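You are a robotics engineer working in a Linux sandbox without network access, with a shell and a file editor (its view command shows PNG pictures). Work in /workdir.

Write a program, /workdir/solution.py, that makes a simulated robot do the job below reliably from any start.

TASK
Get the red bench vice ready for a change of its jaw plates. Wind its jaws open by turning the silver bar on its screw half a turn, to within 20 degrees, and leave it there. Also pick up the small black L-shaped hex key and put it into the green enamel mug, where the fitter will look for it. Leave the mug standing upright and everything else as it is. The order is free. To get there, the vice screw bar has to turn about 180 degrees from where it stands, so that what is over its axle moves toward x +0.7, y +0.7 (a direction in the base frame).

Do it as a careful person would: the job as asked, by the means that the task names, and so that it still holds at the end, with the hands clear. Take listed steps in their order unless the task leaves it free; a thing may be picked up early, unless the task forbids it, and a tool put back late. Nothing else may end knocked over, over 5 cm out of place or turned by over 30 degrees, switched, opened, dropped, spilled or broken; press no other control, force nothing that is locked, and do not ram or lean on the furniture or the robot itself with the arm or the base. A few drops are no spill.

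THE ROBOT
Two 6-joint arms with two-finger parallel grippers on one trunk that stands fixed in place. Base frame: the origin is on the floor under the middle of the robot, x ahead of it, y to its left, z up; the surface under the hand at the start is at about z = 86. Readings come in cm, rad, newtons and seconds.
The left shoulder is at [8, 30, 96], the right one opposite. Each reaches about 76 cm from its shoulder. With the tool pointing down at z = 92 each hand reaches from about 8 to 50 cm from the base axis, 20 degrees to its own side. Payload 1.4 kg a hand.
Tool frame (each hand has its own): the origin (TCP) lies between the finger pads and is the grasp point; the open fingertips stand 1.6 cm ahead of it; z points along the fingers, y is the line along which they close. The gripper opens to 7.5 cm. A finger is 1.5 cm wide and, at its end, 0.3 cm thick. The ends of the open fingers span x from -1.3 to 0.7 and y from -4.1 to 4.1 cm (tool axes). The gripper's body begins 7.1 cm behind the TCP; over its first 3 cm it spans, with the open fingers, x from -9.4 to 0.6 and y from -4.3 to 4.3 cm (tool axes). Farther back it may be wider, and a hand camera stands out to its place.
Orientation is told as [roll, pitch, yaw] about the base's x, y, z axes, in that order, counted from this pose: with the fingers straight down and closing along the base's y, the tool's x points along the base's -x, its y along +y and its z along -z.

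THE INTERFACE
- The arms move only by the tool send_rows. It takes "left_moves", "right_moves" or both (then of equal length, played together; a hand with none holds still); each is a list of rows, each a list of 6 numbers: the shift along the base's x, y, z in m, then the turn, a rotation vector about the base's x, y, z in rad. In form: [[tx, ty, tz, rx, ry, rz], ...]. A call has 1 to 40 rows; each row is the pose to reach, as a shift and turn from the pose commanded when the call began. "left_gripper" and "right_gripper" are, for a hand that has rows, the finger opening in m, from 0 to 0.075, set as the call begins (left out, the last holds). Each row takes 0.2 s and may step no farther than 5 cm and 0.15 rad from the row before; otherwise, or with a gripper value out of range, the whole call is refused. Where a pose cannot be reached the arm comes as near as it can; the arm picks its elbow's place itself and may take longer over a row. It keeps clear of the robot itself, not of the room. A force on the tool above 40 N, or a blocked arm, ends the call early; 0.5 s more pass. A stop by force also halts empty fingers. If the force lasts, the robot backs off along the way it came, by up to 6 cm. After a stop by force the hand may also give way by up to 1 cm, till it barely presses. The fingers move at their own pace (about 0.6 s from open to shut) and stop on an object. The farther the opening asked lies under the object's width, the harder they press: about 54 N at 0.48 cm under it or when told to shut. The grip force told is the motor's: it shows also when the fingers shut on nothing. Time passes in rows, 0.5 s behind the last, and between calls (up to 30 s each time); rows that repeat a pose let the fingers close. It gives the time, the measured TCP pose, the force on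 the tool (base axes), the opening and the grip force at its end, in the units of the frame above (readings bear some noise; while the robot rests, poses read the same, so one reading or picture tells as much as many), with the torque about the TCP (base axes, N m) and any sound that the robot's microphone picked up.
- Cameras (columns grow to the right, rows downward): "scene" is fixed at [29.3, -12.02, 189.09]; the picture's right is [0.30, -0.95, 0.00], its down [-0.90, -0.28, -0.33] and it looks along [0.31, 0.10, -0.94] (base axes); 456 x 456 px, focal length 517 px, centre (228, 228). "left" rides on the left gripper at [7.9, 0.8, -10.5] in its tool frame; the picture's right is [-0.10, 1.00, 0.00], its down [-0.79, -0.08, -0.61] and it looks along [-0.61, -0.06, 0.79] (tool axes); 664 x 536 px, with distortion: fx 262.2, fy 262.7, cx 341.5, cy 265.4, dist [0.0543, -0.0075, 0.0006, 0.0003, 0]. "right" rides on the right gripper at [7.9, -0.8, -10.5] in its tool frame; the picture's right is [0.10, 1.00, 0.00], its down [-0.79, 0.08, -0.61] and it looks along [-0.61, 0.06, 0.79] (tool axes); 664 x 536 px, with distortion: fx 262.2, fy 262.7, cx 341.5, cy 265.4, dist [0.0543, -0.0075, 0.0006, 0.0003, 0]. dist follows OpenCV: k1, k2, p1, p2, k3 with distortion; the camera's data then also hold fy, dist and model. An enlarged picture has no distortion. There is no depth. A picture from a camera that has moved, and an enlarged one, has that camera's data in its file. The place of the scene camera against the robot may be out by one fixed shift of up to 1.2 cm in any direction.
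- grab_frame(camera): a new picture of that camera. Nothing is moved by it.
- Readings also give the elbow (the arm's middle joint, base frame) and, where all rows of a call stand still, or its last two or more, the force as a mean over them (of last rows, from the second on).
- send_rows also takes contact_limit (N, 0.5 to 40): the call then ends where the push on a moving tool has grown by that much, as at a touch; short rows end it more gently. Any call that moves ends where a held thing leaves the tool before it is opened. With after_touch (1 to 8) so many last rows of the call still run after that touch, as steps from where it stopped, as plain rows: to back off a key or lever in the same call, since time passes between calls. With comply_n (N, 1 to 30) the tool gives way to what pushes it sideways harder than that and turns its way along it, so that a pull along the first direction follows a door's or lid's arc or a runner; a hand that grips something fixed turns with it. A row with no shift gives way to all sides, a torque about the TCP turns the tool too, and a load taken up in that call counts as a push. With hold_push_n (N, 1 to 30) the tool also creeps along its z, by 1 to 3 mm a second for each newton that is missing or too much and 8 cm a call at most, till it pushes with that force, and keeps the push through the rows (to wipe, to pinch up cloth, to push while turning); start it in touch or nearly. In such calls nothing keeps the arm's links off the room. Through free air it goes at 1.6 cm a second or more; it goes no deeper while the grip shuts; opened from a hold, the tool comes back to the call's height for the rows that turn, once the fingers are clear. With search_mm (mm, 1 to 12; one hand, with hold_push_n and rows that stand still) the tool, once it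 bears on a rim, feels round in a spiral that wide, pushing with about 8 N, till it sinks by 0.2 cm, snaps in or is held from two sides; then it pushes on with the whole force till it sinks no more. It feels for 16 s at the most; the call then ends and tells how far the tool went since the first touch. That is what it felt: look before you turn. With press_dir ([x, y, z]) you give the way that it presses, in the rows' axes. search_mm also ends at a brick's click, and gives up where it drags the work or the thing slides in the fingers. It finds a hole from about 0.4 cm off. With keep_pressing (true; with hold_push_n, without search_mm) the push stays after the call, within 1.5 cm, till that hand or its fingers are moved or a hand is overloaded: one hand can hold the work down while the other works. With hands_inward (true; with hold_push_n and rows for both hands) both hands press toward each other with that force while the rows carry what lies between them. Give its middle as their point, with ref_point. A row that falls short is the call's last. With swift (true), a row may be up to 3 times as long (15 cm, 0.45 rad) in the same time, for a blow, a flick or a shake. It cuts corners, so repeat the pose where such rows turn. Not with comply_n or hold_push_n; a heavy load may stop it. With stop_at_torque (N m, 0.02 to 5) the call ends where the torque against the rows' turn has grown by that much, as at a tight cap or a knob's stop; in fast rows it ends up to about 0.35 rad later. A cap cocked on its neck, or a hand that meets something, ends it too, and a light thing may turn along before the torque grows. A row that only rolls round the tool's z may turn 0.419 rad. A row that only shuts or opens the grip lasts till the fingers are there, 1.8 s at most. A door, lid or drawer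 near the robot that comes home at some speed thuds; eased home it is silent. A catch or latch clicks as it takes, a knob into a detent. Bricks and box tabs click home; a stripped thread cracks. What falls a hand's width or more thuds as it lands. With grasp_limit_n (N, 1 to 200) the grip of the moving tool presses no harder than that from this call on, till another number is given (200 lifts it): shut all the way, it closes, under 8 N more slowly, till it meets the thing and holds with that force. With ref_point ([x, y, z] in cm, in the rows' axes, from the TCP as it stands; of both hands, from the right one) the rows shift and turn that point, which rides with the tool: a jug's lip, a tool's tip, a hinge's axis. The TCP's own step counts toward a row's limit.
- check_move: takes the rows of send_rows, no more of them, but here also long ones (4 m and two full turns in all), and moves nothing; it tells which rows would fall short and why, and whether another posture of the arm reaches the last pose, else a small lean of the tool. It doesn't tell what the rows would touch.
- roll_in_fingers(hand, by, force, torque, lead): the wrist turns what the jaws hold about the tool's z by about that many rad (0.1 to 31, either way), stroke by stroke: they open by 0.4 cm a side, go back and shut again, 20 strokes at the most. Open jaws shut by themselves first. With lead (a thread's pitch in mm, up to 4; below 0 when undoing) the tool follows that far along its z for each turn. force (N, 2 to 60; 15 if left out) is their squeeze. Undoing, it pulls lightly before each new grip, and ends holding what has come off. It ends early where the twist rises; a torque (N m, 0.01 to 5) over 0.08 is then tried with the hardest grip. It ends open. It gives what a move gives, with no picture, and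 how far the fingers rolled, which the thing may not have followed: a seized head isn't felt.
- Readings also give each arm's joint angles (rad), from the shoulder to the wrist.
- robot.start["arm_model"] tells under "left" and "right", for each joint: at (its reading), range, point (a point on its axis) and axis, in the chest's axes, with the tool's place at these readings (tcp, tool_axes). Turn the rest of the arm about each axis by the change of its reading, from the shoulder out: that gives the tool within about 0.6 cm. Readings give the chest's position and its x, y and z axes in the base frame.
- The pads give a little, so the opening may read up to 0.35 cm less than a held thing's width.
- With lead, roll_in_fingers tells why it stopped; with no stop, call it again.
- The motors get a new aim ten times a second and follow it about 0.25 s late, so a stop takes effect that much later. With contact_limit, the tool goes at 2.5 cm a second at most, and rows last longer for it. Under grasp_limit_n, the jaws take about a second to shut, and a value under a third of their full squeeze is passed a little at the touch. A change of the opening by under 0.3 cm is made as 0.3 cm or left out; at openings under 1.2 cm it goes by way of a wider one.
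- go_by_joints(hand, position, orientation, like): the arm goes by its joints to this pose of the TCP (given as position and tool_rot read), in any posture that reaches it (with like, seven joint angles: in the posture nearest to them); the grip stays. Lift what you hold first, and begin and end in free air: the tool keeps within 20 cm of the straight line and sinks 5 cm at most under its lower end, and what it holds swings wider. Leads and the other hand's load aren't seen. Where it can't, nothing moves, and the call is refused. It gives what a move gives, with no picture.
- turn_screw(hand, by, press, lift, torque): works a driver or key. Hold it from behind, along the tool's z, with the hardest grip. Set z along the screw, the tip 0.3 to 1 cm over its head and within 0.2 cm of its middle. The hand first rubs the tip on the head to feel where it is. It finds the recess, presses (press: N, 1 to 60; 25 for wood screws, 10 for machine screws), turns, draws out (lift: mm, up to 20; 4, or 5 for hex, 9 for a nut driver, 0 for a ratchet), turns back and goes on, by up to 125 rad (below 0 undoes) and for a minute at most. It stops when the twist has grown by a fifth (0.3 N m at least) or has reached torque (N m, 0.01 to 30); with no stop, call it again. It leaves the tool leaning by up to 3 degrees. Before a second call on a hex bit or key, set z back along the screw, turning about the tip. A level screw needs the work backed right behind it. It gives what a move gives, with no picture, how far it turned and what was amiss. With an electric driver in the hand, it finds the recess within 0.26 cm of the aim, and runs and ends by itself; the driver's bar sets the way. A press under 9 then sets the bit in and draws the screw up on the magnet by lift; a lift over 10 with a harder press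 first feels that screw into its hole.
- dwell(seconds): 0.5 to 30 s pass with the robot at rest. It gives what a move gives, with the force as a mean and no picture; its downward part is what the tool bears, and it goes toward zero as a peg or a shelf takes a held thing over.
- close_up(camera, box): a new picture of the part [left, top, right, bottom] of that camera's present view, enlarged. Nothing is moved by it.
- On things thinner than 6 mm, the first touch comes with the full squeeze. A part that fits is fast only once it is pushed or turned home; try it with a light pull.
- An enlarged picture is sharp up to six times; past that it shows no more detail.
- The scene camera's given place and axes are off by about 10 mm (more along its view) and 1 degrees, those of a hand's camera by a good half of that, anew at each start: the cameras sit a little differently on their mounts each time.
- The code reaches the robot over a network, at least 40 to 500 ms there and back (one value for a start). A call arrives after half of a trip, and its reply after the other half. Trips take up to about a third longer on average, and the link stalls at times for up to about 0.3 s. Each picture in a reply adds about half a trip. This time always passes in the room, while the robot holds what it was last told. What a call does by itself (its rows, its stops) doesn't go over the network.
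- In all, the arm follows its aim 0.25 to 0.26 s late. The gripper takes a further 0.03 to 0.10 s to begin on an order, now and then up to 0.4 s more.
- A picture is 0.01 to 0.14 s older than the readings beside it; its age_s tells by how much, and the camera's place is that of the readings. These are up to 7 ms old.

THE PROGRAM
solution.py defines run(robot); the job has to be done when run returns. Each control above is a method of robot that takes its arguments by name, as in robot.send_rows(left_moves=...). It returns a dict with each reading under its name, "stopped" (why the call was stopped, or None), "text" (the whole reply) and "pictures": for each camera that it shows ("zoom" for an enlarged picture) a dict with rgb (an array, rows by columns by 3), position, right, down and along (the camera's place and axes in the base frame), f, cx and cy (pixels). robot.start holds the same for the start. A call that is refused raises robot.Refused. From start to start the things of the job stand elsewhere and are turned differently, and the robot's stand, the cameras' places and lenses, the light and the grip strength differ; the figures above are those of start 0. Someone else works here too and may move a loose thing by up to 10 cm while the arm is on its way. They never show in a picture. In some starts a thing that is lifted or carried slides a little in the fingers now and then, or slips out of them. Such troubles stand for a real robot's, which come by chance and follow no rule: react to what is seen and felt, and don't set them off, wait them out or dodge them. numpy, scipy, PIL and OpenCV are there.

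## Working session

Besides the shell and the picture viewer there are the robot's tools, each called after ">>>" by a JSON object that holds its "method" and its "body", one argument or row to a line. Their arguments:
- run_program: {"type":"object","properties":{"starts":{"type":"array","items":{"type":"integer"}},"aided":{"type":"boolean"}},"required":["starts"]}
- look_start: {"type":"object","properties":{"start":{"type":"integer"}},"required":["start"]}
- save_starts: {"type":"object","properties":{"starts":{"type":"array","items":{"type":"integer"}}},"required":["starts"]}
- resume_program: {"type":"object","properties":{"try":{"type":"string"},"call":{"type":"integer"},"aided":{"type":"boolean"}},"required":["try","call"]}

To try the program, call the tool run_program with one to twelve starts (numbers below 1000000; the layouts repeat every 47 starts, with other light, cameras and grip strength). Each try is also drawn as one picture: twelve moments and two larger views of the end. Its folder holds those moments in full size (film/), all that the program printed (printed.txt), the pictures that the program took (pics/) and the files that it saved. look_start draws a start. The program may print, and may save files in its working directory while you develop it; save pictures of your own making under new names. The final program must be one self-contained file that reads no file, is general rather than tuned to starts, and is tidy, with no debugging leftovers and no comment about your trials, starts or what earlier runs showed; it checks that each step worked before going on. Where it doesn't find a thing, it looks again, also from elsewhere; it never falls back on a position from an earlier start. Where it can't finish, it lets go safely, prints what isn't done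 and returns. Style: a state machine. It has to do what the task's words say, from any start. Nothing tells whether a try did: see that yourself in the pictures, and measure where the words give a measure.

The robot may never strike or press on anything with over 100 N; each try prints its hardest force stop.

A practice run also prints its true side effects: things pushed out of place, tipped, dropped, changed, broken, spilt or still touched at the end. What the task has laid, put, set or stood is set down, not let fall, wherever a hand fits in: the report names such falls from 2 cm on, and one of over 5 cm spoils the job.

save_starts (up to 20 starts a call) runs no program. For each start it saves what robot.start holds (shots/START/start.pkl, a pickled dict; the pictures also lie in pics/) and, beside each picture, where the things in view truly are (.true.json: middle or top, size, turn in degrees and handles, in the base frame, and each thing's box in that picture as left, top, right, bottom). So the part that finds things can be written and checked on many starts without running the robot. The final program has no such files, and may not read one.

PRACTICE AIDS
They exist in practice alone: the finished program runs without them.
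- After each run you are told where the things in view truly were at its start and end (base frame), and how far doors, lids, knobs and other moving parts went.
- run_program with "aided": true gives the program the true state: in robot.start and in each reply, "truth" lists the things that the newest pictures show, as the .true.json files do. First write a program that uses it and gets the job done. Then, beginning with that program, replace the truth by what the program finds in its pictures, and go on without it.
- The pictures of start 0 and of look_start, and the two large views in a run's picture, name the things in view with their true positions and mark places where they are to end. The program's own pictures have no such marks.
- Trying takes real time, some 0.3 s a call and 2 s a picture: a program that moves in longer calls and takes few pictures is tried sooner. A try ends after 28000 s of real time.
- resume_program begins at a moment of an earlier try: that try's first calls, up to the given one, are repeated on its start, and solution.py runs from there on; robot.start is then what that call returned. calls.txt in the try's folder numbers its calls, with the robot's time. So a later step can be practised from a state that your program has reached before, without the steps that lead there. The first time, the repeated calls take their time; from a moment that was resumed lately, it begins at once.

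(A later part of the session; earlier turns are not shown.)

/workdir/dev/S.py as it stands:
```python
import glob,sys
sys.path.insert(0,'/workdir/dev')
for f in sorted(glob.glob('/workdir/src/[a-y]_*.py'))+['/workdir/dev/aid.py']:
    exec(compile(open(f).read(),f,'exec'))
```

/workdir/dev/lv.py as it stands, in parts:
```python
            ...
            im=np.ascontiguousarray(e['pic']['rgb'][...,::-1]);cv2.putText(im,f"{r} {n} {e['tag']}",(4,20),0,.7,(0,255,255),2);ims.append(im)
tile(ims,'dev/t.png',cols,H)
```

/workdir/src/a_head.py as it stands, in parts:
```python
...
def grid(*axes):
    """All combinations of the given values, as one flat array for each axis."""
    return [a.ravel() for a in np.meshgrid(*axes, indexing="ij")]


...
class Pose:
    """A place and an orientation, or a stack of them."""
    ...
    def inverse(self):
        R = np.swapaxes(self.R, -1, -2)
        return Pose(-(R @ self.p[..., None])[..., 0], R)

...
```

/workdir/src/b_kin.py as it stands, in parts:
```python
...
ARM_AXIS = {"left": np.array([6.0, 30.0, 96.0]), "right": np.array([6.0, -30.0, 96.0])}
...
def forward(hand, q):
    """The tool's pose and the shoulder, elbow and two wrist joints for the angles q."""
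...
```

>>> {"method": "run_program", "body": {
  "starts": [47,48,49,50,52,55,56,59,60,63,69,76],
  "aided": true
}}

```text
start 47: the program ran to its end; ended at 55 s after 41 calls; force stops 0; side effects: none; picture: runs/012_start47/film.png
truly, at the start (base frame, cm): vice screw bar middle [68.6, 9.2, 90.6], turned to 0.0 degrees (shut 0.0, open 200.0); hex key middle [60.7, -12.5, 87.0], turned -51.0 degrees; mug top [77.1, -24.7, 86.4], turned 30.0 degrees; shop rag middle [61.9, -36.4, 86.3], its own corners [[52.0, -38.5, 86.1], [52.5, -38.9, 86.3], [52.6, -38.6, 86.4], [52.6, -38.0, 86.6]], 27% lying open; swarf-coated parallel middle [27.2, -52.7, 87.2], turned -139.0 degrees; hardness sample middle [60.6, -12.5, 86.7], turned -45.0 degrees; swarf-coated parallel middle [32.2, -57.6, 87.2], turned -131.0 degrees; drills drawer middle [72.0, -22.5, 73.1], slid to 0.0 (shut 0.0, open 41.6); enamel mug middle [78.4, -24.0, 90.0], turned 30.0 degrees; vice jaw middle [73.9, 3.9, 93.0], slid to 0.0 (shut 0.0, open 8.0); clamps drawer middle [26.0, -68.4, 73.1], slid to 0.0 (shut 0.0, open 41.6)
truly, at the end (base frame, cm): vice screw bar middle [68.6, 9.2, 90.6], turned to 0.0 degrees (shut 0.0, open 200.0); hex key middle [61.3, -20.5, 86.2], turned 69.0 degrees; mug top [77.1, -24.7, 86.4], turned 30.0 degrees; enamel mug middle [78.4, -24.0, 90.0], turned 30.0 degrees; shop rag middle [61.9, -36.4, 86.3], its own corners [[52.0, -38.5, 86.1], [52.5, -38.9, 86.3], [52.6, -38.6, 86.4], [52.6, -38.0, 86.6]], 27% lying open; hardness sample middle [60.6, -12.5, 86.7], turned -45.0 degrees; hardened punch middle [93.8, -16.1, 88.5], turned -45.0 degrees; vice jaw middle [73.9, 3.9, 93.0], slid to 0.0 (shut 0.0, open 8.0); drills drawer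 middle [72.0, -22.5, 73.1], slid to 0.0 (shut 0.0, open 41.6); hammer middle [83.8, -55.5, 87.6], turned -125.0 degrees
truly, parts that move: vice screw bar turns from 0 (shut) to 200 (open) degrees: 0 at the start, 0 to 0 on the way, 0 at the end; drills drawer slides from 0 (shut) to 416 (open) mm: 0 at the start, 0 to 0 on the way, 0 at the end; vice jaw slides from 0 (shut) to 80 (open) mm: 0 at the start, 0 to 0 on the way, 0 at the end; clamps drawer slides from 0 (shut) to 416 (open) mm: 0 at the start, 0 to 0 on the way, 0 at the end
right 0 10 15 -1 6.6
  look [60.7, -12.5, 87.0] -51.0 [85.9, 88.1] [77.1, -24.7, 86.4]
  at [60.7, -12.5, 87.0] -51.0 [85.9, 88.1] [77.1, -24.7, 86.4]
  lifted 0.38 [60.5, -12.4, 92.3] -51.0 [91.5, 93.0] [77.1, -24.7, 86.4]
  over 0.00 [61.3, -20.5, 86.2] 69.0 [86.0, 86.5] [77.1, -24.7, 86.4]

start 48: the program ran to its end; ended at 53 s after 39 calls; force stops 0; side effects: hex key was dragged, not carried; picture: runs/012_start48/film.png
truly, at the start (base frame, cm): vice screw bar middle [50.0, -13.0, 90.6], turned to 0.0 degrees (shut 0.0, open 200.0); hex key middle [64.1, 4.0, 87.0], turned 84.0 degrees; mug top [52.5, 28.4, 86.4], turned -63.0 degrees; hardened punch middle [43.2, 30.0, 88.5], turned 90.0 degrees; enamel mug middle [53.2, 27.1, 90.0], turned -63.0 degrees; vice jaw middle [50.0, -5.5, 93.0], slid to 0.0 (shut 0.0, open 8.0); hardness sample middle [64.2, 4.0, 86.7], turned 90.0 degrees
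truly, at the end (base frame, cm): vice screw bar middle [50.0, -13.0, 90.6], turned to 0.0 degrees (shut 0.0, open 200.0); hex key middle [69.4, 4.3, 86.2], turned 103.0 degrees; mug top [52.5, 28.4, 86.4], turned -63.0 degrees; enamel mug middle [53.2, 27.1, 90.0], turned -63.0 degrees; hardened punch middle [43.2, 30.0, 88.5], turned 90.0 degrees; hardness sample middle [64.2, 4.0, 86.7], turned 90.0 degrees; vice jaw middle [50.0, -5.5, 93.0], slid to 0.0 (shut 0.0, open 8.0); drills drawer middle [70.0, 11.8, 73.1], slid to 0.0 (shut 0.0, open 41.6); shop rag middle [87.0, 14.5, 86.3], its own corners [[95.4, 9.0, 86.1], [95.4, 9.6, 86.3], [95.1, 9.6, 86.4], [94.7, 9.1, 86.6]], 27% lying open
truly, parts that move: vice screw bar turns from 0 (shut) to 200 (open) degrees: 0 at the start, 0 to 0 on the way, 0 at the end; vice jaw slides from 0 (shut) to 80 (open) mm: 0 at the start, 0 to 0 on the way, 0 at the end; drills drawer slides from 0 (shut) to 416 (open) mm: 0 at the start, 0 to 0 on the way, 0 at the end
left 2 0 15 1 2.3
  look [69.4, 4.3, 86.2] 103.0 [86.0, 86.5] [52.5, 28.4, 86.4]
  at [69.4, 4.3, 86.2] 103.0 [86.0, 86.5] [52.5, 28.4, 86.4]
  lifted 0.00 [69.4, 4.3, 86.2] 103.0 [86.0, 86.5] [52.5, 28.4, 86.4]
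  over 0.00 [69.4, 4.3, 86.2] 103.0 [86.0, 86.5] [52.5, 28.4, 86.4]

start 49: the program ran to its end; ended at 50 s after 39 calls; force stops 0; side effects: none; picture: runs/012_start49/film.png
truly, at the start (base frame, cm): vice screw bar middle [43.8, -15.5, 90.6], turned to 0.0 degrees (shut 0.0, open 200.0); hex key middle [47.7, -35.7, 87.0], turned -51.0 degrees; mug top [66.8, -41.3, 86.4], turned 180.0 degrees; hardness sample middle [47.7, -35.8, 86.7], turned -45.0 degrees; vice jaw middle [49.1, -20.8, 93.0], slid to 0.0 (shut 0.0, open 8.0); drills drawer middle [47.2, -47.2, 73.1], slid to 0.0 (shut 0.0, open 41.6); shop rag middle [37.1, -61.2, 86.3], its own corners [[27.3, -63.2, 86.1], [27.7, -63.6, 86.3], [27.9, -63.4, 86.4], [27.8, -62.8, 86.6]], 27% lying open; enamel mug middle [65.3, -41.3, 90.0], turned 180.0 degrees
truly, at the end (base frame, cm): vice screw bar middle [43.8, -15.5, 90.6], turned to 0.0 degrees (shut 0.0, open 200.0); hex key middle [73.2, -41.9, 86.2], turned 75.0 degrees; mug top [66.2, -40.2, 86.4], turned 178.0 degrees; hardness sample middle [47.6, -35.7, 86.7], turned -44.0 degrees; vice jaw middle [49.1, -20.8, 93.0], slid to 0.0 (shut 0.0, open 8.0); shop rag middle [37.1, -61.2, 86.3], its own corners [[27.3, -63.2, 86.1], [27.7, -63.6, 86.3], [27.9, -63.4, 86.4], [27.8, -62.8, 86.6]], 27% lying open; drills drawer middle [47.2, -47.2, 73.1], slid to 0.0 (shut 0.0, open 41.6); enamel mug middle [64.7, -40.1, 90.0], turned 178.0 degrees
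truly, parts that move: vice screw bar turns from 0 (shut) to 200 (open) degrees: 0 at the start, 0 to 0 on the way, 0 at the end; vice jaw slides from 0 (shut) to 80 (open) mm: 0 at the start, 0 to 0 on the way, 0 at the end; drills drawer slides from 0 (shut) to 416 (open) mm: 0 at the start, 0 to 0 on the way, 0 at the end
right 2 -10 -45 -1 2.4
  look [47.7, -35.7, 87.0] -51.0 [85.9, 88.1] [66.8, -41.3, 86.4]
  at [47.7, -35.7, 87.0] -51.0 [85.9, 88.1] [66.8, -41.3, 86.4]
  lifted 0.41 [46.7, -37.8, 88.8] -34.0 [85.1, 92.5] [66.8, -41.3, 86.4]
  over 0.41 [69.1, -44.7, 98.9] 92.0 [94.1, 103.7] [66.8, -41.3, 86.4]
  in [69.5, -44.9, 90.5] 95.0 [85.8, 95.3] [66.2, -40.2, 86.4]

start 50: the program ran to its end; ended at 51 s after 37 calls; force stops 0; side effects: none; picture: runs/012_start50/film.png
truly, at the start (base frame, cm): vice screw bar middle [52.0, 5.0, 90.6], turned to 0.0 degrees (shut 0.0, open 200.0); hex key middle [65.2, -15.9, 87.0], turned -6.0 degrees; mug top [79.2, -13.7, 86.4], turned -52.0 degrees; hardness sample middle [65.2, -16.0, 86.7], turned 0.0 degrees; vice jaw middle [59.5, 5.0, 93.0], slid to 0.0 (shut 0.0, open 8.0); shop rag middle [79.5, -32.0, 86.3], its own corners [[74.0, -40.4, 86.1], [74.6, -40.4, 86.3], [74.6, -40.1, 86.4], [74.1, -39.7, 86.6]], 27% lying open; enamel mug middle [80.1, -14.9, 90.0], turned -52.0 degrees; drills drawer middle [76.8, -15.0, 73.1], slid to 0.0 (shut 0.0, open 41.6)
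truly, at the end (base frame, cm): vice screw bar middle [52.0, 5.0, 90.6], turned to 0.0 degrees (shut 0.0, open 200.0); hex key middle [80.0, -13.3, 90.1], turned 145.0 degrees; mug top [79.2, -13.7, 86.4], turned -52.0 degrees; vice jaw middle [59.5, 5.0, 93.0], slid to 0.0 (shut 0.0, open 8.0); hardness sample middle [65.2, -16.0, 86.7], turned 0.0 degrees
truly, parts that move: vice screw bar turns from 0 (shut) to 200 (open) degrees: 0 at the start, 0 to 0 on the way, 0 at the end; vice jaw slides from 0 (shut) to 80 (open) mm: 0 at the start, 0 to 0 on the way, 0 at the end; drills drawer slides from 0 (shut) to 416 (open) mm: 0 at the start, 0 to 0 on the way, 0 at the end
right 0 0 38 1 6.3
  look [65.2, -15.9, 87.0] -6.0 [85.9, 88.1] [79.2, -13.7, 86.4]
  at [65.2, -15.9, 87.0] -6.0 [85.9, 88.1] [79.2, -13.7, 86.4]
  lifted 0.38 [64.0, -15.9, 91.7] -5.0 [90.5, 92.9] [79.2, -13.7, 86.4]
  over 0.38 [78.2, -15.5, 99.8] 56.0 [95.5, 104.0] [79.2, -13.7, 86.4]
  in [78.2, -15.4, 92.9] 56.0 [88.7, 97.2] [79.2, -13.7, 86.4]

start 52: the program ran to its end; ended at 40 s after 35 calls; force stops 0; side effects: hex key was dragged, not carried; picture: runs/012_start52/film.png
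truly, at the start (base frame, cm): vice screw bar middle [47.4, 4.9, 90.6], turned to 0.0 degrees (shut 0.0, open 200.0); hex key middle [70.8, 5.6, 87.0], turned 39.0 degrees; mug top [81.5, 32.4, 86.4], turned -74.0 degrees; vice jaw middle [52.6, 10.2, 93.0], slid to 0.0 (shut 0.0, open 8.0); hardened punch middle [74.4, 38.7, 88.5], turned 45.0 degrees; hardness sample middle [70.9, 5.5, 86.7], turned 45.0 degrees; enamel mug middle [81.9, 30.9, 90.0], turned -74.0 degrees
truly, at the end (base frame, cm): vice screw bar middle [47.4, 4.9, 90.6], turned to 0.0 degrees (shut 0.0, open 200.0); hex key middle [80.5, 3.6, 86.2], turned 57.0 degrees; mug top [81.5, 32.4, 86.4], turned -74.0 degrees; hardness sample middle [70.9, 5.5, 86.7], turned 45.0 degrees; vice jaw middle [52.6, 10.2, 93.0], slid to 0.0 (shut 0.0, open 8.0); drills drawer middle [79.0, 8.3, 73.1], slid to 0.0 (shut 0.0, open 41.6); shop rag middle [93.0, -1.8, 86.3], its own corners [[95.0, -11.6, 86.1], [95.4, -11.2, 86.3], [95.2, -11.0, 86.4], [94.6, -11.1, 86.6]], 27% lying open; enamel mug middle [81.9, 30.9, 90.0], turned -74.0 degrees; hardened punch middle [74.4, 38.7, 88.5], turned 45.0 degrees
truly, parts that move: vice screw bar turns from 0 (shut) to 200 (open) degrees: 0 at the start, 0 to 0 on the way, 0 at the end; vice jaw slides from 0 (shut) to 80 (open) mm: 0 at the start, 0 to 0 on the way, 0 at the end; drills drawer slides from 0 (shut) to 416 (open) mm: 0 at the start, 0 to 0 on the way, 0 at the end
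right 0 0 60 1 4.3
  look [80.5, 3.6, 86.2] 57.0 [86.0, 86.5] [81.5, 32.4, 86.4]
  at [80.5, 3.6, 86.2] 57.0 [86.0, 86.5] [81.5, 32.4, 86.4]
  lifted 0.00 [80.5, 3.6, 86.2] 57.0 [86.0, 86.5] [81.5, 32.4, 86.4]

start 55: the program ran to its end; ended at 45 s after 35 calls; force stops 0; side effects: none; picture: runs/012_start55/film.png
truly, at the start (base frame, cm): vice screw bar middle [47.4, -19.1, 90.6], turned to 0.0 degrees (shut 0.0, open 200.0); hex key middle [49.6, -50.9, 87.0], turned -51.0 degrees; mug top [59.1, -43.8, 86.4], turned -71.0 degrees; vice jaw middle [52.6, -24.4, 93.0], slid to 0.0 (shut 0.0, open 8.0); hardness sample middle [49.5, -50.9, 86.7], turned -45.0 degrees; enamel mug middle [59.6, -45.3, 90.0], turned -71.0 degrees; drills drawer middle [50.7, -50.7, 73.1], slid to 0.0 (shut 0.0, open 41.6); shop rag middle [40.6, -64.7, 86.3], its own corners [[30.8, -66.7, 86.1], [31.3, -67.1, 86.3], [31.4, -66.9, 86.4], [31.4, -66.3, 86.6]], 27% lying open
truly, at the end (base frame, cm): vice screw bar middle [47.4, -19.1, 90.6], turned to 0.0 degrees (shut 0.0, open 200.0); hex key middle [49.6, -50.9, 87.0], turned -51.0 degrees; mug top [59.1, -43.8, 86.4], turned -71.0 degrees; enamel mug middle [59.6, -45.3, 90.0], turned -71.0 degrees; hardness sample middle [49.5, -50.9, 86.7], turned -45.0 degrees; vice jaw middle [52.6, -24.4, 93.0], slid to 0.0 (shut 0.0, open 8.0); shop rag middle [40.6, -64.7, 86.3], its own corners [[30.8, -66.7, 86.1], [31.3, -67.1, 86.3], [31.4, -66.9, 86.4], [31.4, -66.3, 86.6]], 27% lying open; hardened punch middle [82.7, -54.4, 88.5], turned -45.0 degrees; drills drawer middle [50.7, -50.7, 73.1], slid to 0.0 (shut 0.0, open 41.6)
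truly, parts that move: vice screw bar turns from 0 (shut) to 200 (open) degrees: 0 at the start, 0 to 0 on the way, 0 at the end; vice jaw slides from 0 (shut) to 80 (open) mm: 0 at the start, 0 to 0 on the way, 0 at the end; drills drawer slides from 0 (shut) to 416 (open) mm: 0 at the start, 0 to 0 on the way, 0 at the end
right 0 0 45 1 3.5
  look [49.6, -50.9, 87.0] -51.0 [85.9, 88.1] [59.1, -43.8, 86.4]
  at [49.6, -50.9, 87.0] -51.0 [85.9, 88.1] [59.1, -43.8, 86.4]
  lifted 0.00 [49.6, -50.9, 87.0] -51.0 [85.9, 88.1] [59.1, -43.8, 86.4]
  over 0.00 [49.6, -50.9, 87.0] -51.0 [85.9, 88.1] [59.1, -43.8, 86.4]

start 56: the program ran to its end; ended at 51 s after 41 calls; force stops 0; side effects: none; picture: runs/012_start56/film.png
truly, at the start (base frame, cm): vice screw bar middle [50.0, -13.0, 90.6], turned to 0.0 degrees (shut 0.0, open 200.0); hex key middle [70.9, 12.8, 87.0], turned 84.0 degrees; mug top [55.5, 21.4, 86.4], turned 106.0 degrees; enamel mug middle [55.1, 22.8, 90.0], turned 106.0 degrees; vice jaw middle [50.0, -5.5, 93.0], slid to 0.0 (shut 0.0, open 8.0); hardness sample middle [71.0, 12.8, 86.7], turned 90.0 degrees; drills drawer middle [70.0, 11.8, 73.1], slid to 0.0 (shut 0.0, open 41.6)
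truly, at the end (base frame, cm): vice screw bar middle [50.0, -13.0, 90.6], turned to 0.0 degrees (shut 0.0, open 200.0); hex key middle [55.8, 22.2, 90.1], turned -168.0 degrees; mug top [55.5, 21.4, 86.4], turned 106.0 degrees; hardened punch middle [50.0, 38.8, 88.5], turned 90.0 degrees; enamel mug middle [55.1, 22.9, 90.0], turned 106.0 degrees; vice jaw middle [50.0, -5.5, 93.0], slid to 0.0 (shut 0.0, open 8.0)
truly, parts that move: vice screw bar turns from 0 (shut) to 200 (open) degrees: 0 at the start, 0 to 0 on the way, 0 at the end; vice jaw slides from 0 (shut) to 80 (open) mm: 0 at the start, 0 to 0 on the way, 0 at the end; drills drawer slides from 0 (shut) to 416 (open) mm: 0 at the start, 0 to 0 on the way, 0 at the end
left 0 -50 0 -1 2.7
  look [70.9, 12.8, 87.0] 84.0 [85.9, 88.1] [55.5, 21.4, 86.4]
  at [70.9, 12.8, 87.0] 84.0 [85.9, 88.1] [55.5, 21.4, 86.4]
  lifted 0.39 [69.2, 13.3, 92.7] 85.0 [91.7, 93.6] [55.5, 21.4, 86.4]
  over 0.39 [55.4, 20.5, 100.8] 149.0 [96.0, 105.5] [55.5, 21.4, 86.4]
  in [55.4, 20.6, 92.5] 149.0 [87.8, 97.3] [55.5, 21.4, 86.4]

start 59: the program crashed; ended at 34 s after 39 calls; force stops 0; side effects: none; picture: runs/012_start59/film.png
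truly, at the start (base frame, cm): vice screw bar middle [42.0, 15.0, 90.6], turned to 0.0 degrees (shut 0.0, open 200.0); hex key middle [50.6, -5.9, 87.0], turned -6.0 degrees; mug top [66.4, 4.6, 86.4], turned -38.0 degrees; vice jaw middle [49.5, 15.0, 93.0], slid to 0.0 (shut 0.0, open 8.0); hardness sample middle [50.6, -6.0, 86.7], turned 0.0 degrees; shop rag middle [69.5, -22.0, 86.3], its own corners [[64.0, -30.4, 86.1], [64.6, -30.4, 86.3], [64.6, -30.1, 86.4], [64.1, -29.7, 86.6]], 27% lying open; swarf-coated parallel middle [56.5, -58.0, 87.2], turned -94.0 degrees; swarf-coated parallel middle [63.5, -58.0, 87.2], turned -86.0 degrees; enamel mug middle [67.6, 3.7, 90.0], turned -38.0 degrees; hardened punch middle [76.6, 15.0, 88.5], turned 0.0 degrees; drills drawer middle [66.8, -5.0, 73.1], slid to 0.0 (shut 0.0, open 41.6)
truly, at the end (base frame, cm): vice screw bar middle [42.0, 15.0, 90.6], turned to 0.0 degrees (shut 0.0, open 200.0); hex key middle [50.6, -5.9, 87.0], turned -6.0 degrees; mug top [66.4, 4.6, 86.4], turned -38.0 degrees; vice jaw middle [49.5, 15.0, 93.0], slid to 0.0 (shut 0.0, open 8.0); hardness sample middle [50.6, -6.0, 86.7], turned 0.0 degrees
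truly, parts that move: vice screw bar turns from 0 (shut) to 200 (open) degrees: 0 at the start, 0 to 0 on the way, 0 at the end; vice jaw slides from 0 (shut) to 80 (open) mm: 0 at the start, 0 to 0 on the way, 0 at the end; drills drawer slides from 0 (shut) to 416 (open) mm: 0 at the start, 0 to 0 on the way, 0 at the end
left 0 0 53 1 7.2
  look [50.6, -5.9, 87.0] -6.0 [85.9, 88.1] [66.4, 4.6, 86.4]
  at [50.6, -5.9, 87.0] -6.0 [85.9, 88.1] [66.4, 4.6, 86.4]
  lifted 0.00 [50.6, -5.9, 87.0] -6.0 [85.9, 88.1] [66.4, 4.6, 86.4]
Traceback (most recent call last):
  File "solution.py", line 553, in run
    a.sweep(plan_transfer(w,hand,a.q,inverse(hand,over)[0],.5,g.held.apply(KEY_POINTS)));a.settle(over)
    ~~~~~~~^^^^^^^^^^^^^^^^^^^^^^^^^^^^^^^^^^^^^^^^^^^^^^^^^^^^^^^^^^^^^^^^^^^^^^^^^^^^^
  File "solution.py", line 222, in sweep
    return self.send([rows[i] for i in range(len(marks))], **options)
           ~~~~~~~~~^^^^^^^^^^^^^^^^^^^^^^^^^^^^^^^^^^^^^^^^^^^^^^^^^
  File "solution.py", line 512, in _logged
    before=(self.told.p,self.told.R);ok=_send(self,poses,opening,**o)
                                        ~~~~~^^^^^^^^^^^^^^^^^^^^^^^^
  File "solution.py", line 191, in send
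    reply = self.robot.send_rows(**{self.hand + "_moves": rows}, **options)
Refused: 1.505504532926567 is not a number from -1.5 to 1.5

start 60: the program ran to its end; ended at 18 s after 13 calls; force stops 0; side effects: none; picture: runs/012_start60/film.png
truly, at the start (base frame, cm): vice screw bar middle [68.6, 9.2, 90.6], turned to 0.0 degrees (shut 0.0, open 200.0); hex key middle [68.3, -15.2, 87.0], turned -51.0 degrees; shop rag middle [61.9, -36.4, 86.3], its own corners [[52.0, -38.5, 86.1], [52.5, -38.9, 86.3], [52.6, -38.6, 86.4], [52.6, -38.0, 86.6]], 27% lying open; swarf-coated parallel middle [32.2, -57.6, 87.2], turned -131.0 degrees; hardness sample middle [68.2, -15.2, 86.7], turned -45.0 degrees; enamel mug middle [75.2, -28.4, 90.0], turned 127.0 degrees; drills drawer middle [72.0, -22.5, 73.1], slid to 0.0 (shut 0.0, open 41.6); vice jaw middle [73.9, 3.9, 93.0], slid to 0.0 (shut 0.0, open 8.0); clamps drawer middle [26.0, -68.4, 73.1], slid to 0.0 (shut 0.0, open 41.6)
truly, at the end (base frame, cm): vice screw bar middle [68.6, 9.2, 90.6], turned to 0.0 degrees (shut 0.0, open 200.0); hex key middle [68.3, -15.2, 87.0], turned -51.0 degrees; swarf-coated parallel middle [27.2, -52.7, 87.2], turned -139.0 degrees; swarf-coated parallel middle [32.2, -57.6, 87.2], turned -131.0 degrees; shop rag middle [61.9, -36.4, 86.3], its own corners [[52.0, -38.5, 86.1], [52.5, -38.9, 86.3], [52.6, -38.6, 86.4], [52.6, -38.0, 86.6]], 27% lying open
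truly, parts that move: vice screw bar turns from 0 (shut) to 200 (open) degrees: 0 at the start, 0 to 0 on the way, 0 at the end; drills drawer slides from 0 (shut) to 416 (open) mm: 0 at the start, 0 to 0 on the way, 0 at the end; vice jaw slides from 0 (shut) to 80 (open) mm: 0 at the start, 0 to 0 on the way, 0 at the end; clamps drawer slides from 0 (shut) to 416 (open) mm: 0 at the start, 0 to 0 on the way, 0 at the end

start 63: the program ran to its end; ended at 61 s after 42 calls; force stops 0; side effects: hex key was dragged, not carried; picture: runs/012_start63/film.png
truly, at the start (base frame, cm): vice screw bar middle [42.0, 15.0, 90.6], turned to 0.0 degrees (shut 0.0, open 200.0); hex key middle [61.7, -5.9, 87.0], turned -6.0 degrees; mug top [74.5, 10.2, 86.4], turned -167.0 degrees; vice jaw middle [49.5, 15.0, 93.0], slid to 0.0 (shut 0.0, open 8.0); shop rag middle [69.5, -22.0, 86.3], its own corners [[64.0, -30.4, 86.1], [64.6, -30.4, 86.3], [64.6, -30.1, 86.4], [64.1, -29.7, 86.6]], 27% lying open; hardness sample middle [61.7, -6.0, 86.7], turned 0.0 degrees; swarf-coated parallel middle [56.5, -58.0, 87.2], turned -94.0 degrees; swarf-coated parallel middle [63.5, -58.0, 87.2], turned -86.0 degrees; enamel mug middle [73.0, 9.9, 90.0], turned -167.0 degrees; drills drawer middle [66.8, -5.0, 73.1], slid to 0.0 (shut 0.0, open 41.6)
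truly, at the end (base frame, cm): vice screw bar middle [42.0, 15.0, 90.6], turned to 0.0 degrees (shut 0.0, open 200.0); hex key middle [64.7, -1.5, 86.2], turned -8.0 degrees; mug top [74.5, 10.2, 86.4], turned -167.0 degrees; enamel mug middle [73.0, 9.9, 90.0], turned -167.0 degrees; vice jaw middle [49.5, 15.0, 93.0], slid to 0.0 (shut 0.0, open 8.0); hardened punch middle [87.7, 15.0, 88.5], turned 0.0 degrees; hardness sample middle [61.7, -6.0, 86.7], turned 0.0 degrees; drills drawer middle [66.8, -5.0, 73.1], slid to 0.0 (shut 0.0, open 41.6); shop rag middle [69.5, -22.0, 86.3], its own corners [[64.0, -30.4, 86.1], [64.6, -30.4, 86.3], [64.6, -30.1, 86.4], [64.1, -29.7, 86.6]], 27% lying open
truly, parts that move: vice screw bar turns from 0 (shut) to 200 (open) degrees: 0 at the start, 0 to 0 on the way, 0 at the end; vice jaw slides from 0 (shut) to 80 (open) mm: 0 at the start, 0 to 0 on the way, 0 at the end; drills drawer slides from 0 (shut) to 416 (open) mm: 0 at the start, 0 to 0 on the way, 0 at the end
left 0 0 53 1 5.1
  look [64.7, -1.5, 86.2] -8.0 [86.0, 86.5] [74.5, 10.2, 86.4]
  at [64.7, -1.5, 86.2] -8.0 [86.0, 86.5] [74.5, 10.2, 86.4]
  lifted 0.00 [64.7, -1.5, 86.2] -8.0 [86.0, 86.5] [74.5, 10.2, 86.4]
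  over 0.00 [64.7, -1.5, 86.2] -8.0 [86.0, 86.5] [74.5, 10.2, 86.4]

start 69: the program ran to its end; ended at 59 s after 40 calls; force stops 0; side effects: none; picture: runs/012_start69/film.png
truly, at the start (base frame, cm): vice screw bar middle [61.5, 2.1, 90.6], turned to 0.0 degrees (shut 0.0, open 200.0); hex key middle [56.8, -22.8, 87.0], turned -51.0 degrees; mug top [80.5, -34.5, 86.4], turned 54.0 degrees; hardness sample middle [56.8, -22.8, 86.7], turned -45.0 degrees; shop rag middle [54.8, -43.5, 86.3], its own corners [[44.9, -45.5, 86.1], [45.4, -45.9, 86.3], [45.6, -45.7, 86.4], [45.5, -45.1, 86.6]], 27% lying open; drills drawer middle [64.9, -29.5, 73.1], slid to 0.0 (shut 0.0, open 41.6); vice jaw middle [66.8, -3.2, 93.0], slid to 0.0 (shut 0.0, open 8.0); enamel mug middle [81.4, -33.3, 90.0], turned 54.0 degrees
truly, at the end (base frame, cm): vice screw bar middle [61.5, 2.1, 90.6], turned to 0.0 degrees (shut 0.0, open 200.0); hex key middle [81.6, -34.6, 90.3], turned 139.0 degrees; mug top [80.4, -34.5, 86.4], turned 54.0 degrees; swarf-coated parallel middle [20.2, -59.8, 87.2], turned -139.0 degrees; shop rag middle [54.8, -43.5, 86.3], its own corners [[44.9, -45.5, 86.1], [45.4, -45.9, 86.3], [45.6, -45.7, 86.4], [45.5, -45.1, 86.6]], 27% lying open; hardness sample middle [56.8, -22.8, 86.7], turned -45.0 degrees
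truly, parts that move: vice screw bar turns from 0 (shut) to 200 (open) degrees: 0 at the start, 0 to 0 on the way, 0 at the end; drills drawer slides from 0 (shut) to 416 (open) mm: 0 at the start, 0 to 0 on the way, 0 at the end; vice jaw slides from 0 (shut) to 80 (open) mm: 0 at the start, 0 to 0 on the way, 0 at the end
right 0 0 15 -1 6.2
  look [56.8, -22.8, 87.0] -51.0 [85.9, 88.1] [80.5, -34.5, 86.4]
  at [56.8, -22.8, 87.0] -51.0 [85.9, 88.1] [80.5, -34.5, 86.4]
  lifted 0.36 [56.6, -22.7, 92.6] -53.0 [91.5, 93.6] [80.5, -34.5, 86.4]
  over 0.36 [80.9, -35.9, 102.2] 47.0 [97.5, 106.9] [80.5, -34.5, 86.4]
  in [80.4, -35.8, 93.4] 46.0 [88.7, 98.1] [80.5, -34.5, 86.4]

start 76: the program ran to its end; ended at 63 s after 42 calls; force stops 0; side effects: none; picture: runs/012_start76/film.png
truly, at the start (base frame, cm): vice screw bar middle [50.0, -13.0, 90.6], turned to 0.0 degrees (shut 0.0, open 200.0); hex key middle [62.7, 4.0, 87.0], turned 84.0 degrees; mug top [47.9, 13.4, 86.4], turned -128.0 degrees; hardened punch middle [41.8, 30.0, 88.5], turned 90.0 degrees; enamel mug middle [47.0, 12.2, 90.0], turned -128.0 degrees; vice jaw middle [50.0, -5.5, 93.0], slid to 0.0 (shut 0.0, open 8.0); hardness sample middle [62.8, 4.0, 86.7], turned 90.0 degrees; drills drawer middle [70.0, 11.8, 73.1], slid to 0.0 (shut 0.0, open 41.6)
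truly, at the end (base frame, cm): vice screw bar middle [50.0, -13.0, 90.6], turned to 0.0 degrees (shut 0.0, open 200.0); hex key middle [48.0, 12.5, 90.1], turned 35.0 degrees; mug top [47.9, 13.4, 86.4], turned -128.0 degrees; hardened punch middle [41.8, 30.0, 88.5], turned 90.0 degrees; enamel mug middle [47.0, 12.2, 90.0], turned -128.0 degrees; vice jaw middle [50.0, -5.5, 93.0], slid to 0.0 (shut 0.0, open 8.0)
truly, parts that move: vice screw bar turns from 0 (shut) to 200 (open) degrees: 0 at the start, 0 to 0 on the way, 0 at the end; vice jaw slides from 0 (shut) to 80 (open) mm: 0 at the start, 0 to 0 on the way, 0 at the end; drills drawer slides from 0 (shut) to 416 (open) mm: 0 at the start, 0 to 0 on the way, 0 at the end
left 1 30 45 1 3.1
  look [62.7, 4.0, 87.0] 84.0 [85.9, 88.1] [47.9, 13.4, 86.4]
  at [62.4, 4.6, 87.0] 72.0 [85.9, 88.1] [47.9, 13.4, 86.4]
  lifted 0.45 [61.0, 6.6, 93.0] 67.0 [90.4, 95.6] [47.9, 13.4, 86.4]
  over 0.45 [48.7, 15.3, 102.3] -97.0 [98.7, 106.0] [47.9, 13.4, 86.4]
  in [49.2, 15.2, 95.2] -91.0 [93.9, 96.6] [47.9, 13.4, 86.4]
```

```bash
cd /workdir && cat > dev/mv.py <<'E'
from S import *
import matplotlib;matplotlib.use('Agg');import matplotlib.pyplot as plt
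rows=[]
for f in sorted(glob.glob('runs/012*/moves.pkl')):
    prev={}
    for m in pickle.load(open(f,'rb')):
        h=m['hand'];qt,s=inverse(h,Pose(*m['told']));qr=inverse(h,Pose(*m['pose']))[0];ql=inverse(h,Pose(*m['last']))[0]
        if h in prev and s>0: rows.append((f,h,qt,qr,qr-prev[h],qt-ql,m['n'],np.array(m['q'])))
        prev[h]=qr
print(rows[5][3],rows[5][7]);print(rows[9][3],rows[9][7])
fig,ax=plt.subplots(2,6,figsize=(22,9))
for j in range(6):
    d=np.degrees([r[2][j]-r[3][j] for r in rows]);mv=np.degrees([r[4][j] if r[6]<=2 else r[5][j] for r in rows])
    reach=[np.hypot(*(forward(r[1],r[3])[0].p-ARM_AXIS[r[1]])[:2]) for r in rows]
    ax[0,j].scatter(np.clip(mv,-3,3),d,c=[hash(r[0]+r[1])%20 for r in rows],cmap='tab20',s=9);ax[0,j].grid()
    ax[1,j].scatter(reach,d,c=np.sign(mv)*(np.abs(mv)>.1),cmap='brg',s=9);ax[1,j].grid()
plt.tight_layout();plt.savefig('dev/t.png',dpi=80)
E
python3 dev/mv.py
```

```text
Traceback (most recent call last):
  File "/workdir/dev/mv.py", line 2, in <module>
    import matplotlib;matplotlib.use('Agg');import matplotlib.pyplot as plt
    ^^^^^^^^^^^^^^^^^
ModuleNotFoundError: No module named 'matplotlib'
```

View /workdir/dev/t.png

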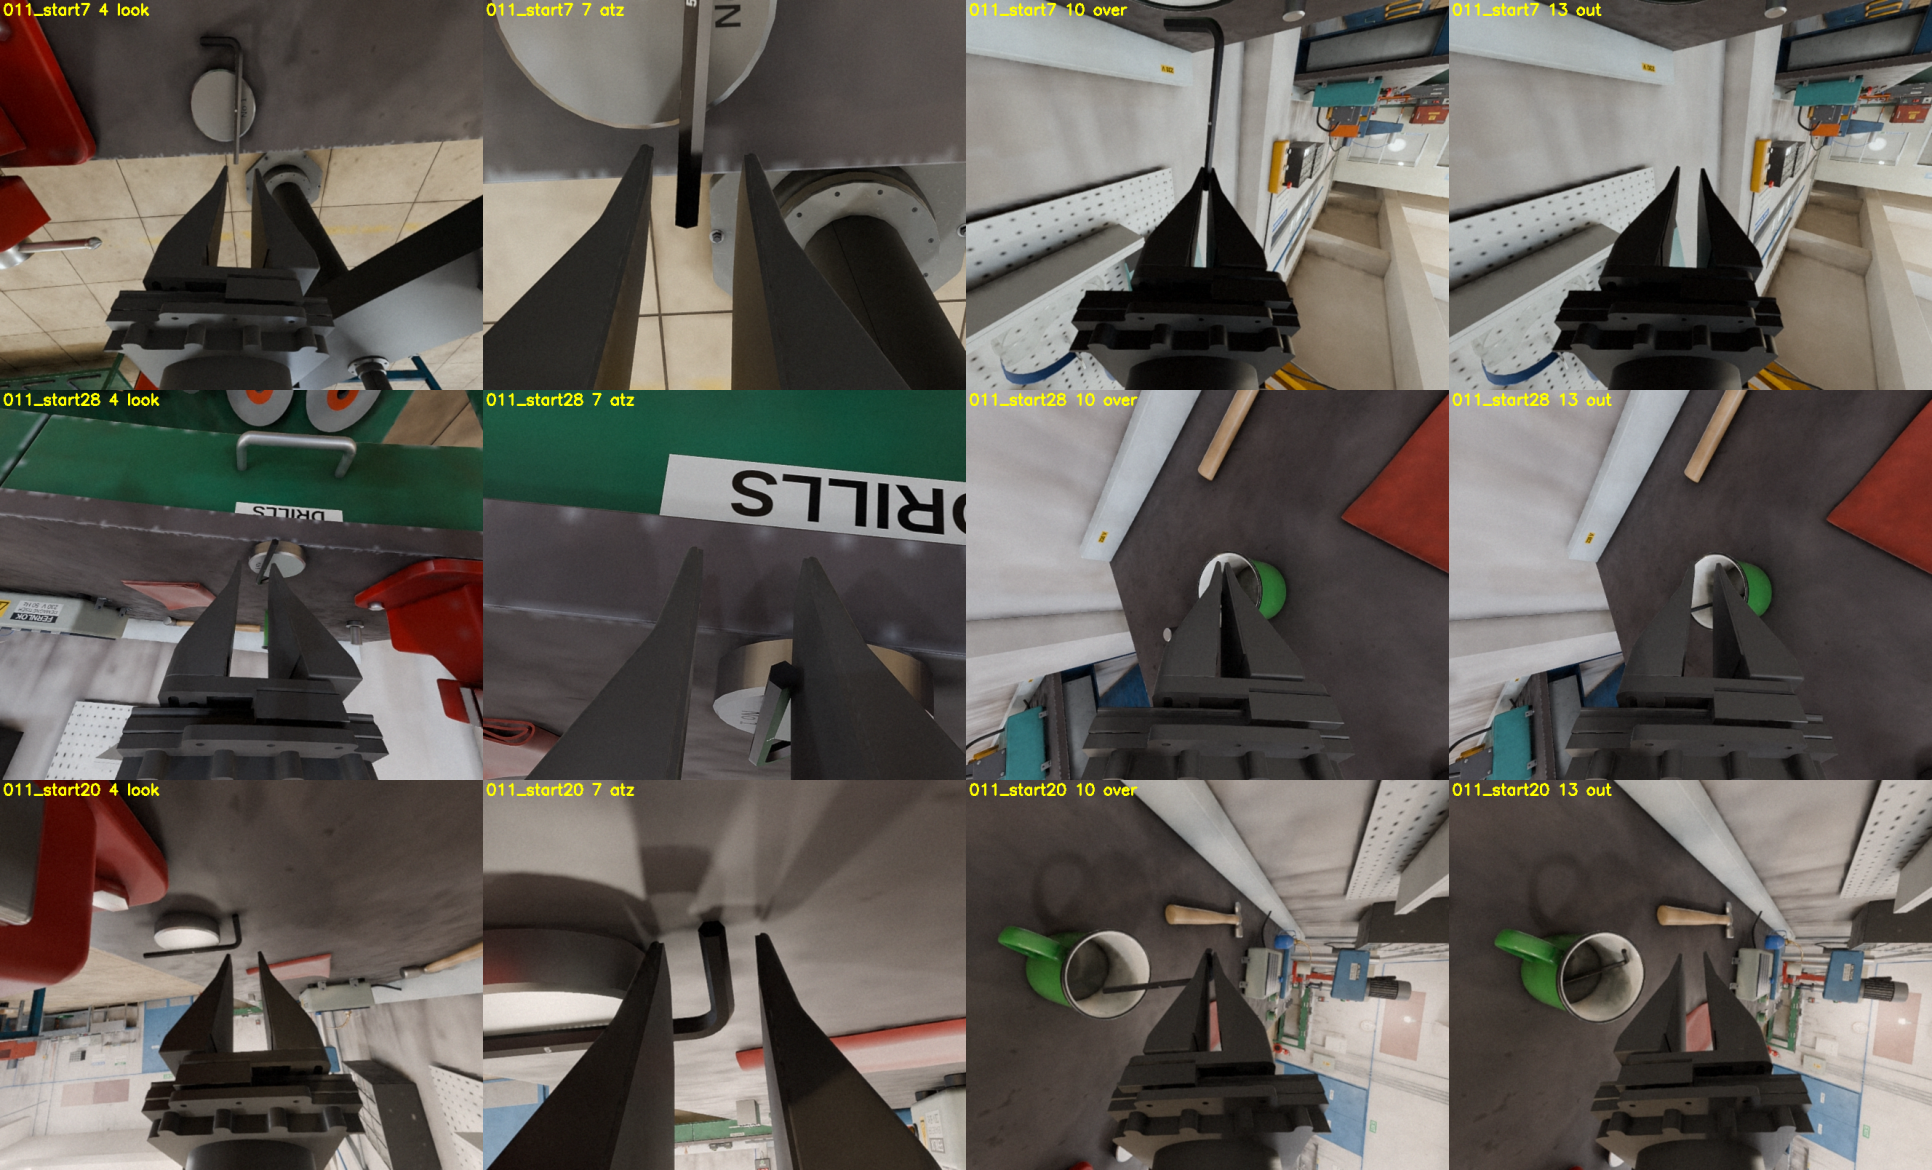

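```bash
cd /workdir && cat > dev/mv.py <<'E'
from S import *
rows=[]
for f in sorted(glob.glob('runs/012*/moves.pkl')):
    prev={}
    for m in pickle.load(open(f,'rb')):
        h=m['hand'];qt,s=inverse(h,Pose(*m['told']));qr=inverse(h,Pose(*m['pose']))[0];ql=inverse(h,Pose(*m['last']))[0]
        if h in prev and s>0: rows.append((f,h,qt,qr,qr-prev[h],qt-ql,m['n'],np.array(m['q'])))
        prev[h]=qr
print(rows[5][3],rows[5][7]);print(rows[9][3],rows[9][7])
for j in range(6):
    d=np.degrees([r[2][j]-r[3][j] for r in rows]);mv=np.degrees([r[4][j] if r[6]<=2 else r[5][j] for r in rows]);n=np.array([r[6] for r in rows])
    reach=np.array([np.hypot(*(forward(r[1],r[3])[0].p-ARM_AXIS[r[1]])[:2]) for r in rows])
    for name,sel in(('short',n<=2),('long',n>2)):
      for far in (0,1):
        print(j,name,far,*['%s n=%d %s'%(k,s.sum(),np.percentile(d[s],[10,50,90]) if s.sum() else '') for k,s in (('-',sel&(mv<-.15)&((reach>55)==far)),('+',sel&(mv>.15)&((reach>55)==far)))])
E
python3 dev/mv.py
```

```text
[ 0.03  0.91  1.26 -0.34  0.81 -0.48] [-0.03  0.91  0.    1.26 -0.34  0.77  0.48]
[ 0.52  0.94  0.9   1.08  0.24 -1.73] [ 0.53  0.94  0.    0.9   1.08  1.81 -1.73]
0 short 0 - n=8 [-0.37 -0.23  0.17] + n=11 [0.13 0.21 0.29]
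0 short 1 - n=8 [-0.41 -0.33 -0.15] + n=5 [0.17 0.26 0.42]
0 long 0 - n=12 [-19.54  -0.26  -0.09] + n=15 [0.02 0.25 0.34]
0 long 1 - n=9 [-14.49  -0.19  -0.07] + n=7 [0.05 0.19 0.37]
1 short 0 - n=14 [-0.96 -0.61 -0.15] + n=15 [0.49 0.57 0.86]
1 short 1 - n=9 [-1.06 -0.87  1.21] + n=26 [0.43 0.91 2.01]
1 long 0 - n=40 [-0.75 -0.46 -0.13] + n=24 [0.17 0.68 1.01]
1 long 1 - n=7 [-27.49  -0.64  -0.27] + n=27 [0.08 0.86 1.66]
2 short 0 - n=11 [-0.72 -0.51 -0.25] + n=23 [-0.5   0.21  0.59]
2 short 1 - n=33 [-1.87 -0.32  0.56] + n=21 [-0.77  0.13  1.19]
2 long 0 - n=18 [-0.97 -0.66 -0.12] + n=45 [-0.12  0.43  0.79]
2 long 1 - n=20 [-1.56 -0.54  0.52] + n=10 [-0.43  0.24 10.23]
3 short 0 - n=18 [-0.99 -0.28  0.26] + n=16 [-0.06  0.18  0.65]
3 short 1 - n=28 [-1.13 -0.3   0.2 ] + n=24 [-0.57  0.34  1.34]
3 long 0 - n=39 [-0.79 -0.33  0.24] + n=22 [-0.14  0.19  0.51]
3 long 1 - n=20 [-1.08 -0.32  0.36] + n=11 [0.   0.89 3.84]
4 short 0 - n=10 [-0.57 -0.24  0.03] + n=12 [-0.07  0.31  0.55]
4 short 1 - n=18 [-0.59 -0.41 -0.15] + n=22 [-0.88  0.32  0.58]
4 long 0 - n=19 [-6.61 -0.29 -0.11] + n=11 [0.18 0.37 0.61]
4 long 1 - n=8 [-21.03  -0.5   -0.24] + n=9 [0.23 0.31 0.53]
5 short 0 - n=13 [-0.46 -0.33  0.12] + n=13 [-0.25  0.14  0.39]
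5 short 1 - n=17 [-0.4  -0.22 -0.  ] + n=14 [-0.13  0.14  0.43]
5 long 0 - n=15 [-0.66 -0.37 -0.15] + n=16 [0.06 0.24 0.47]
5 long 1 - n=12 [-0.39 -0.26  0.04] + n=4 [0.19 0.32 0.4 ]
```

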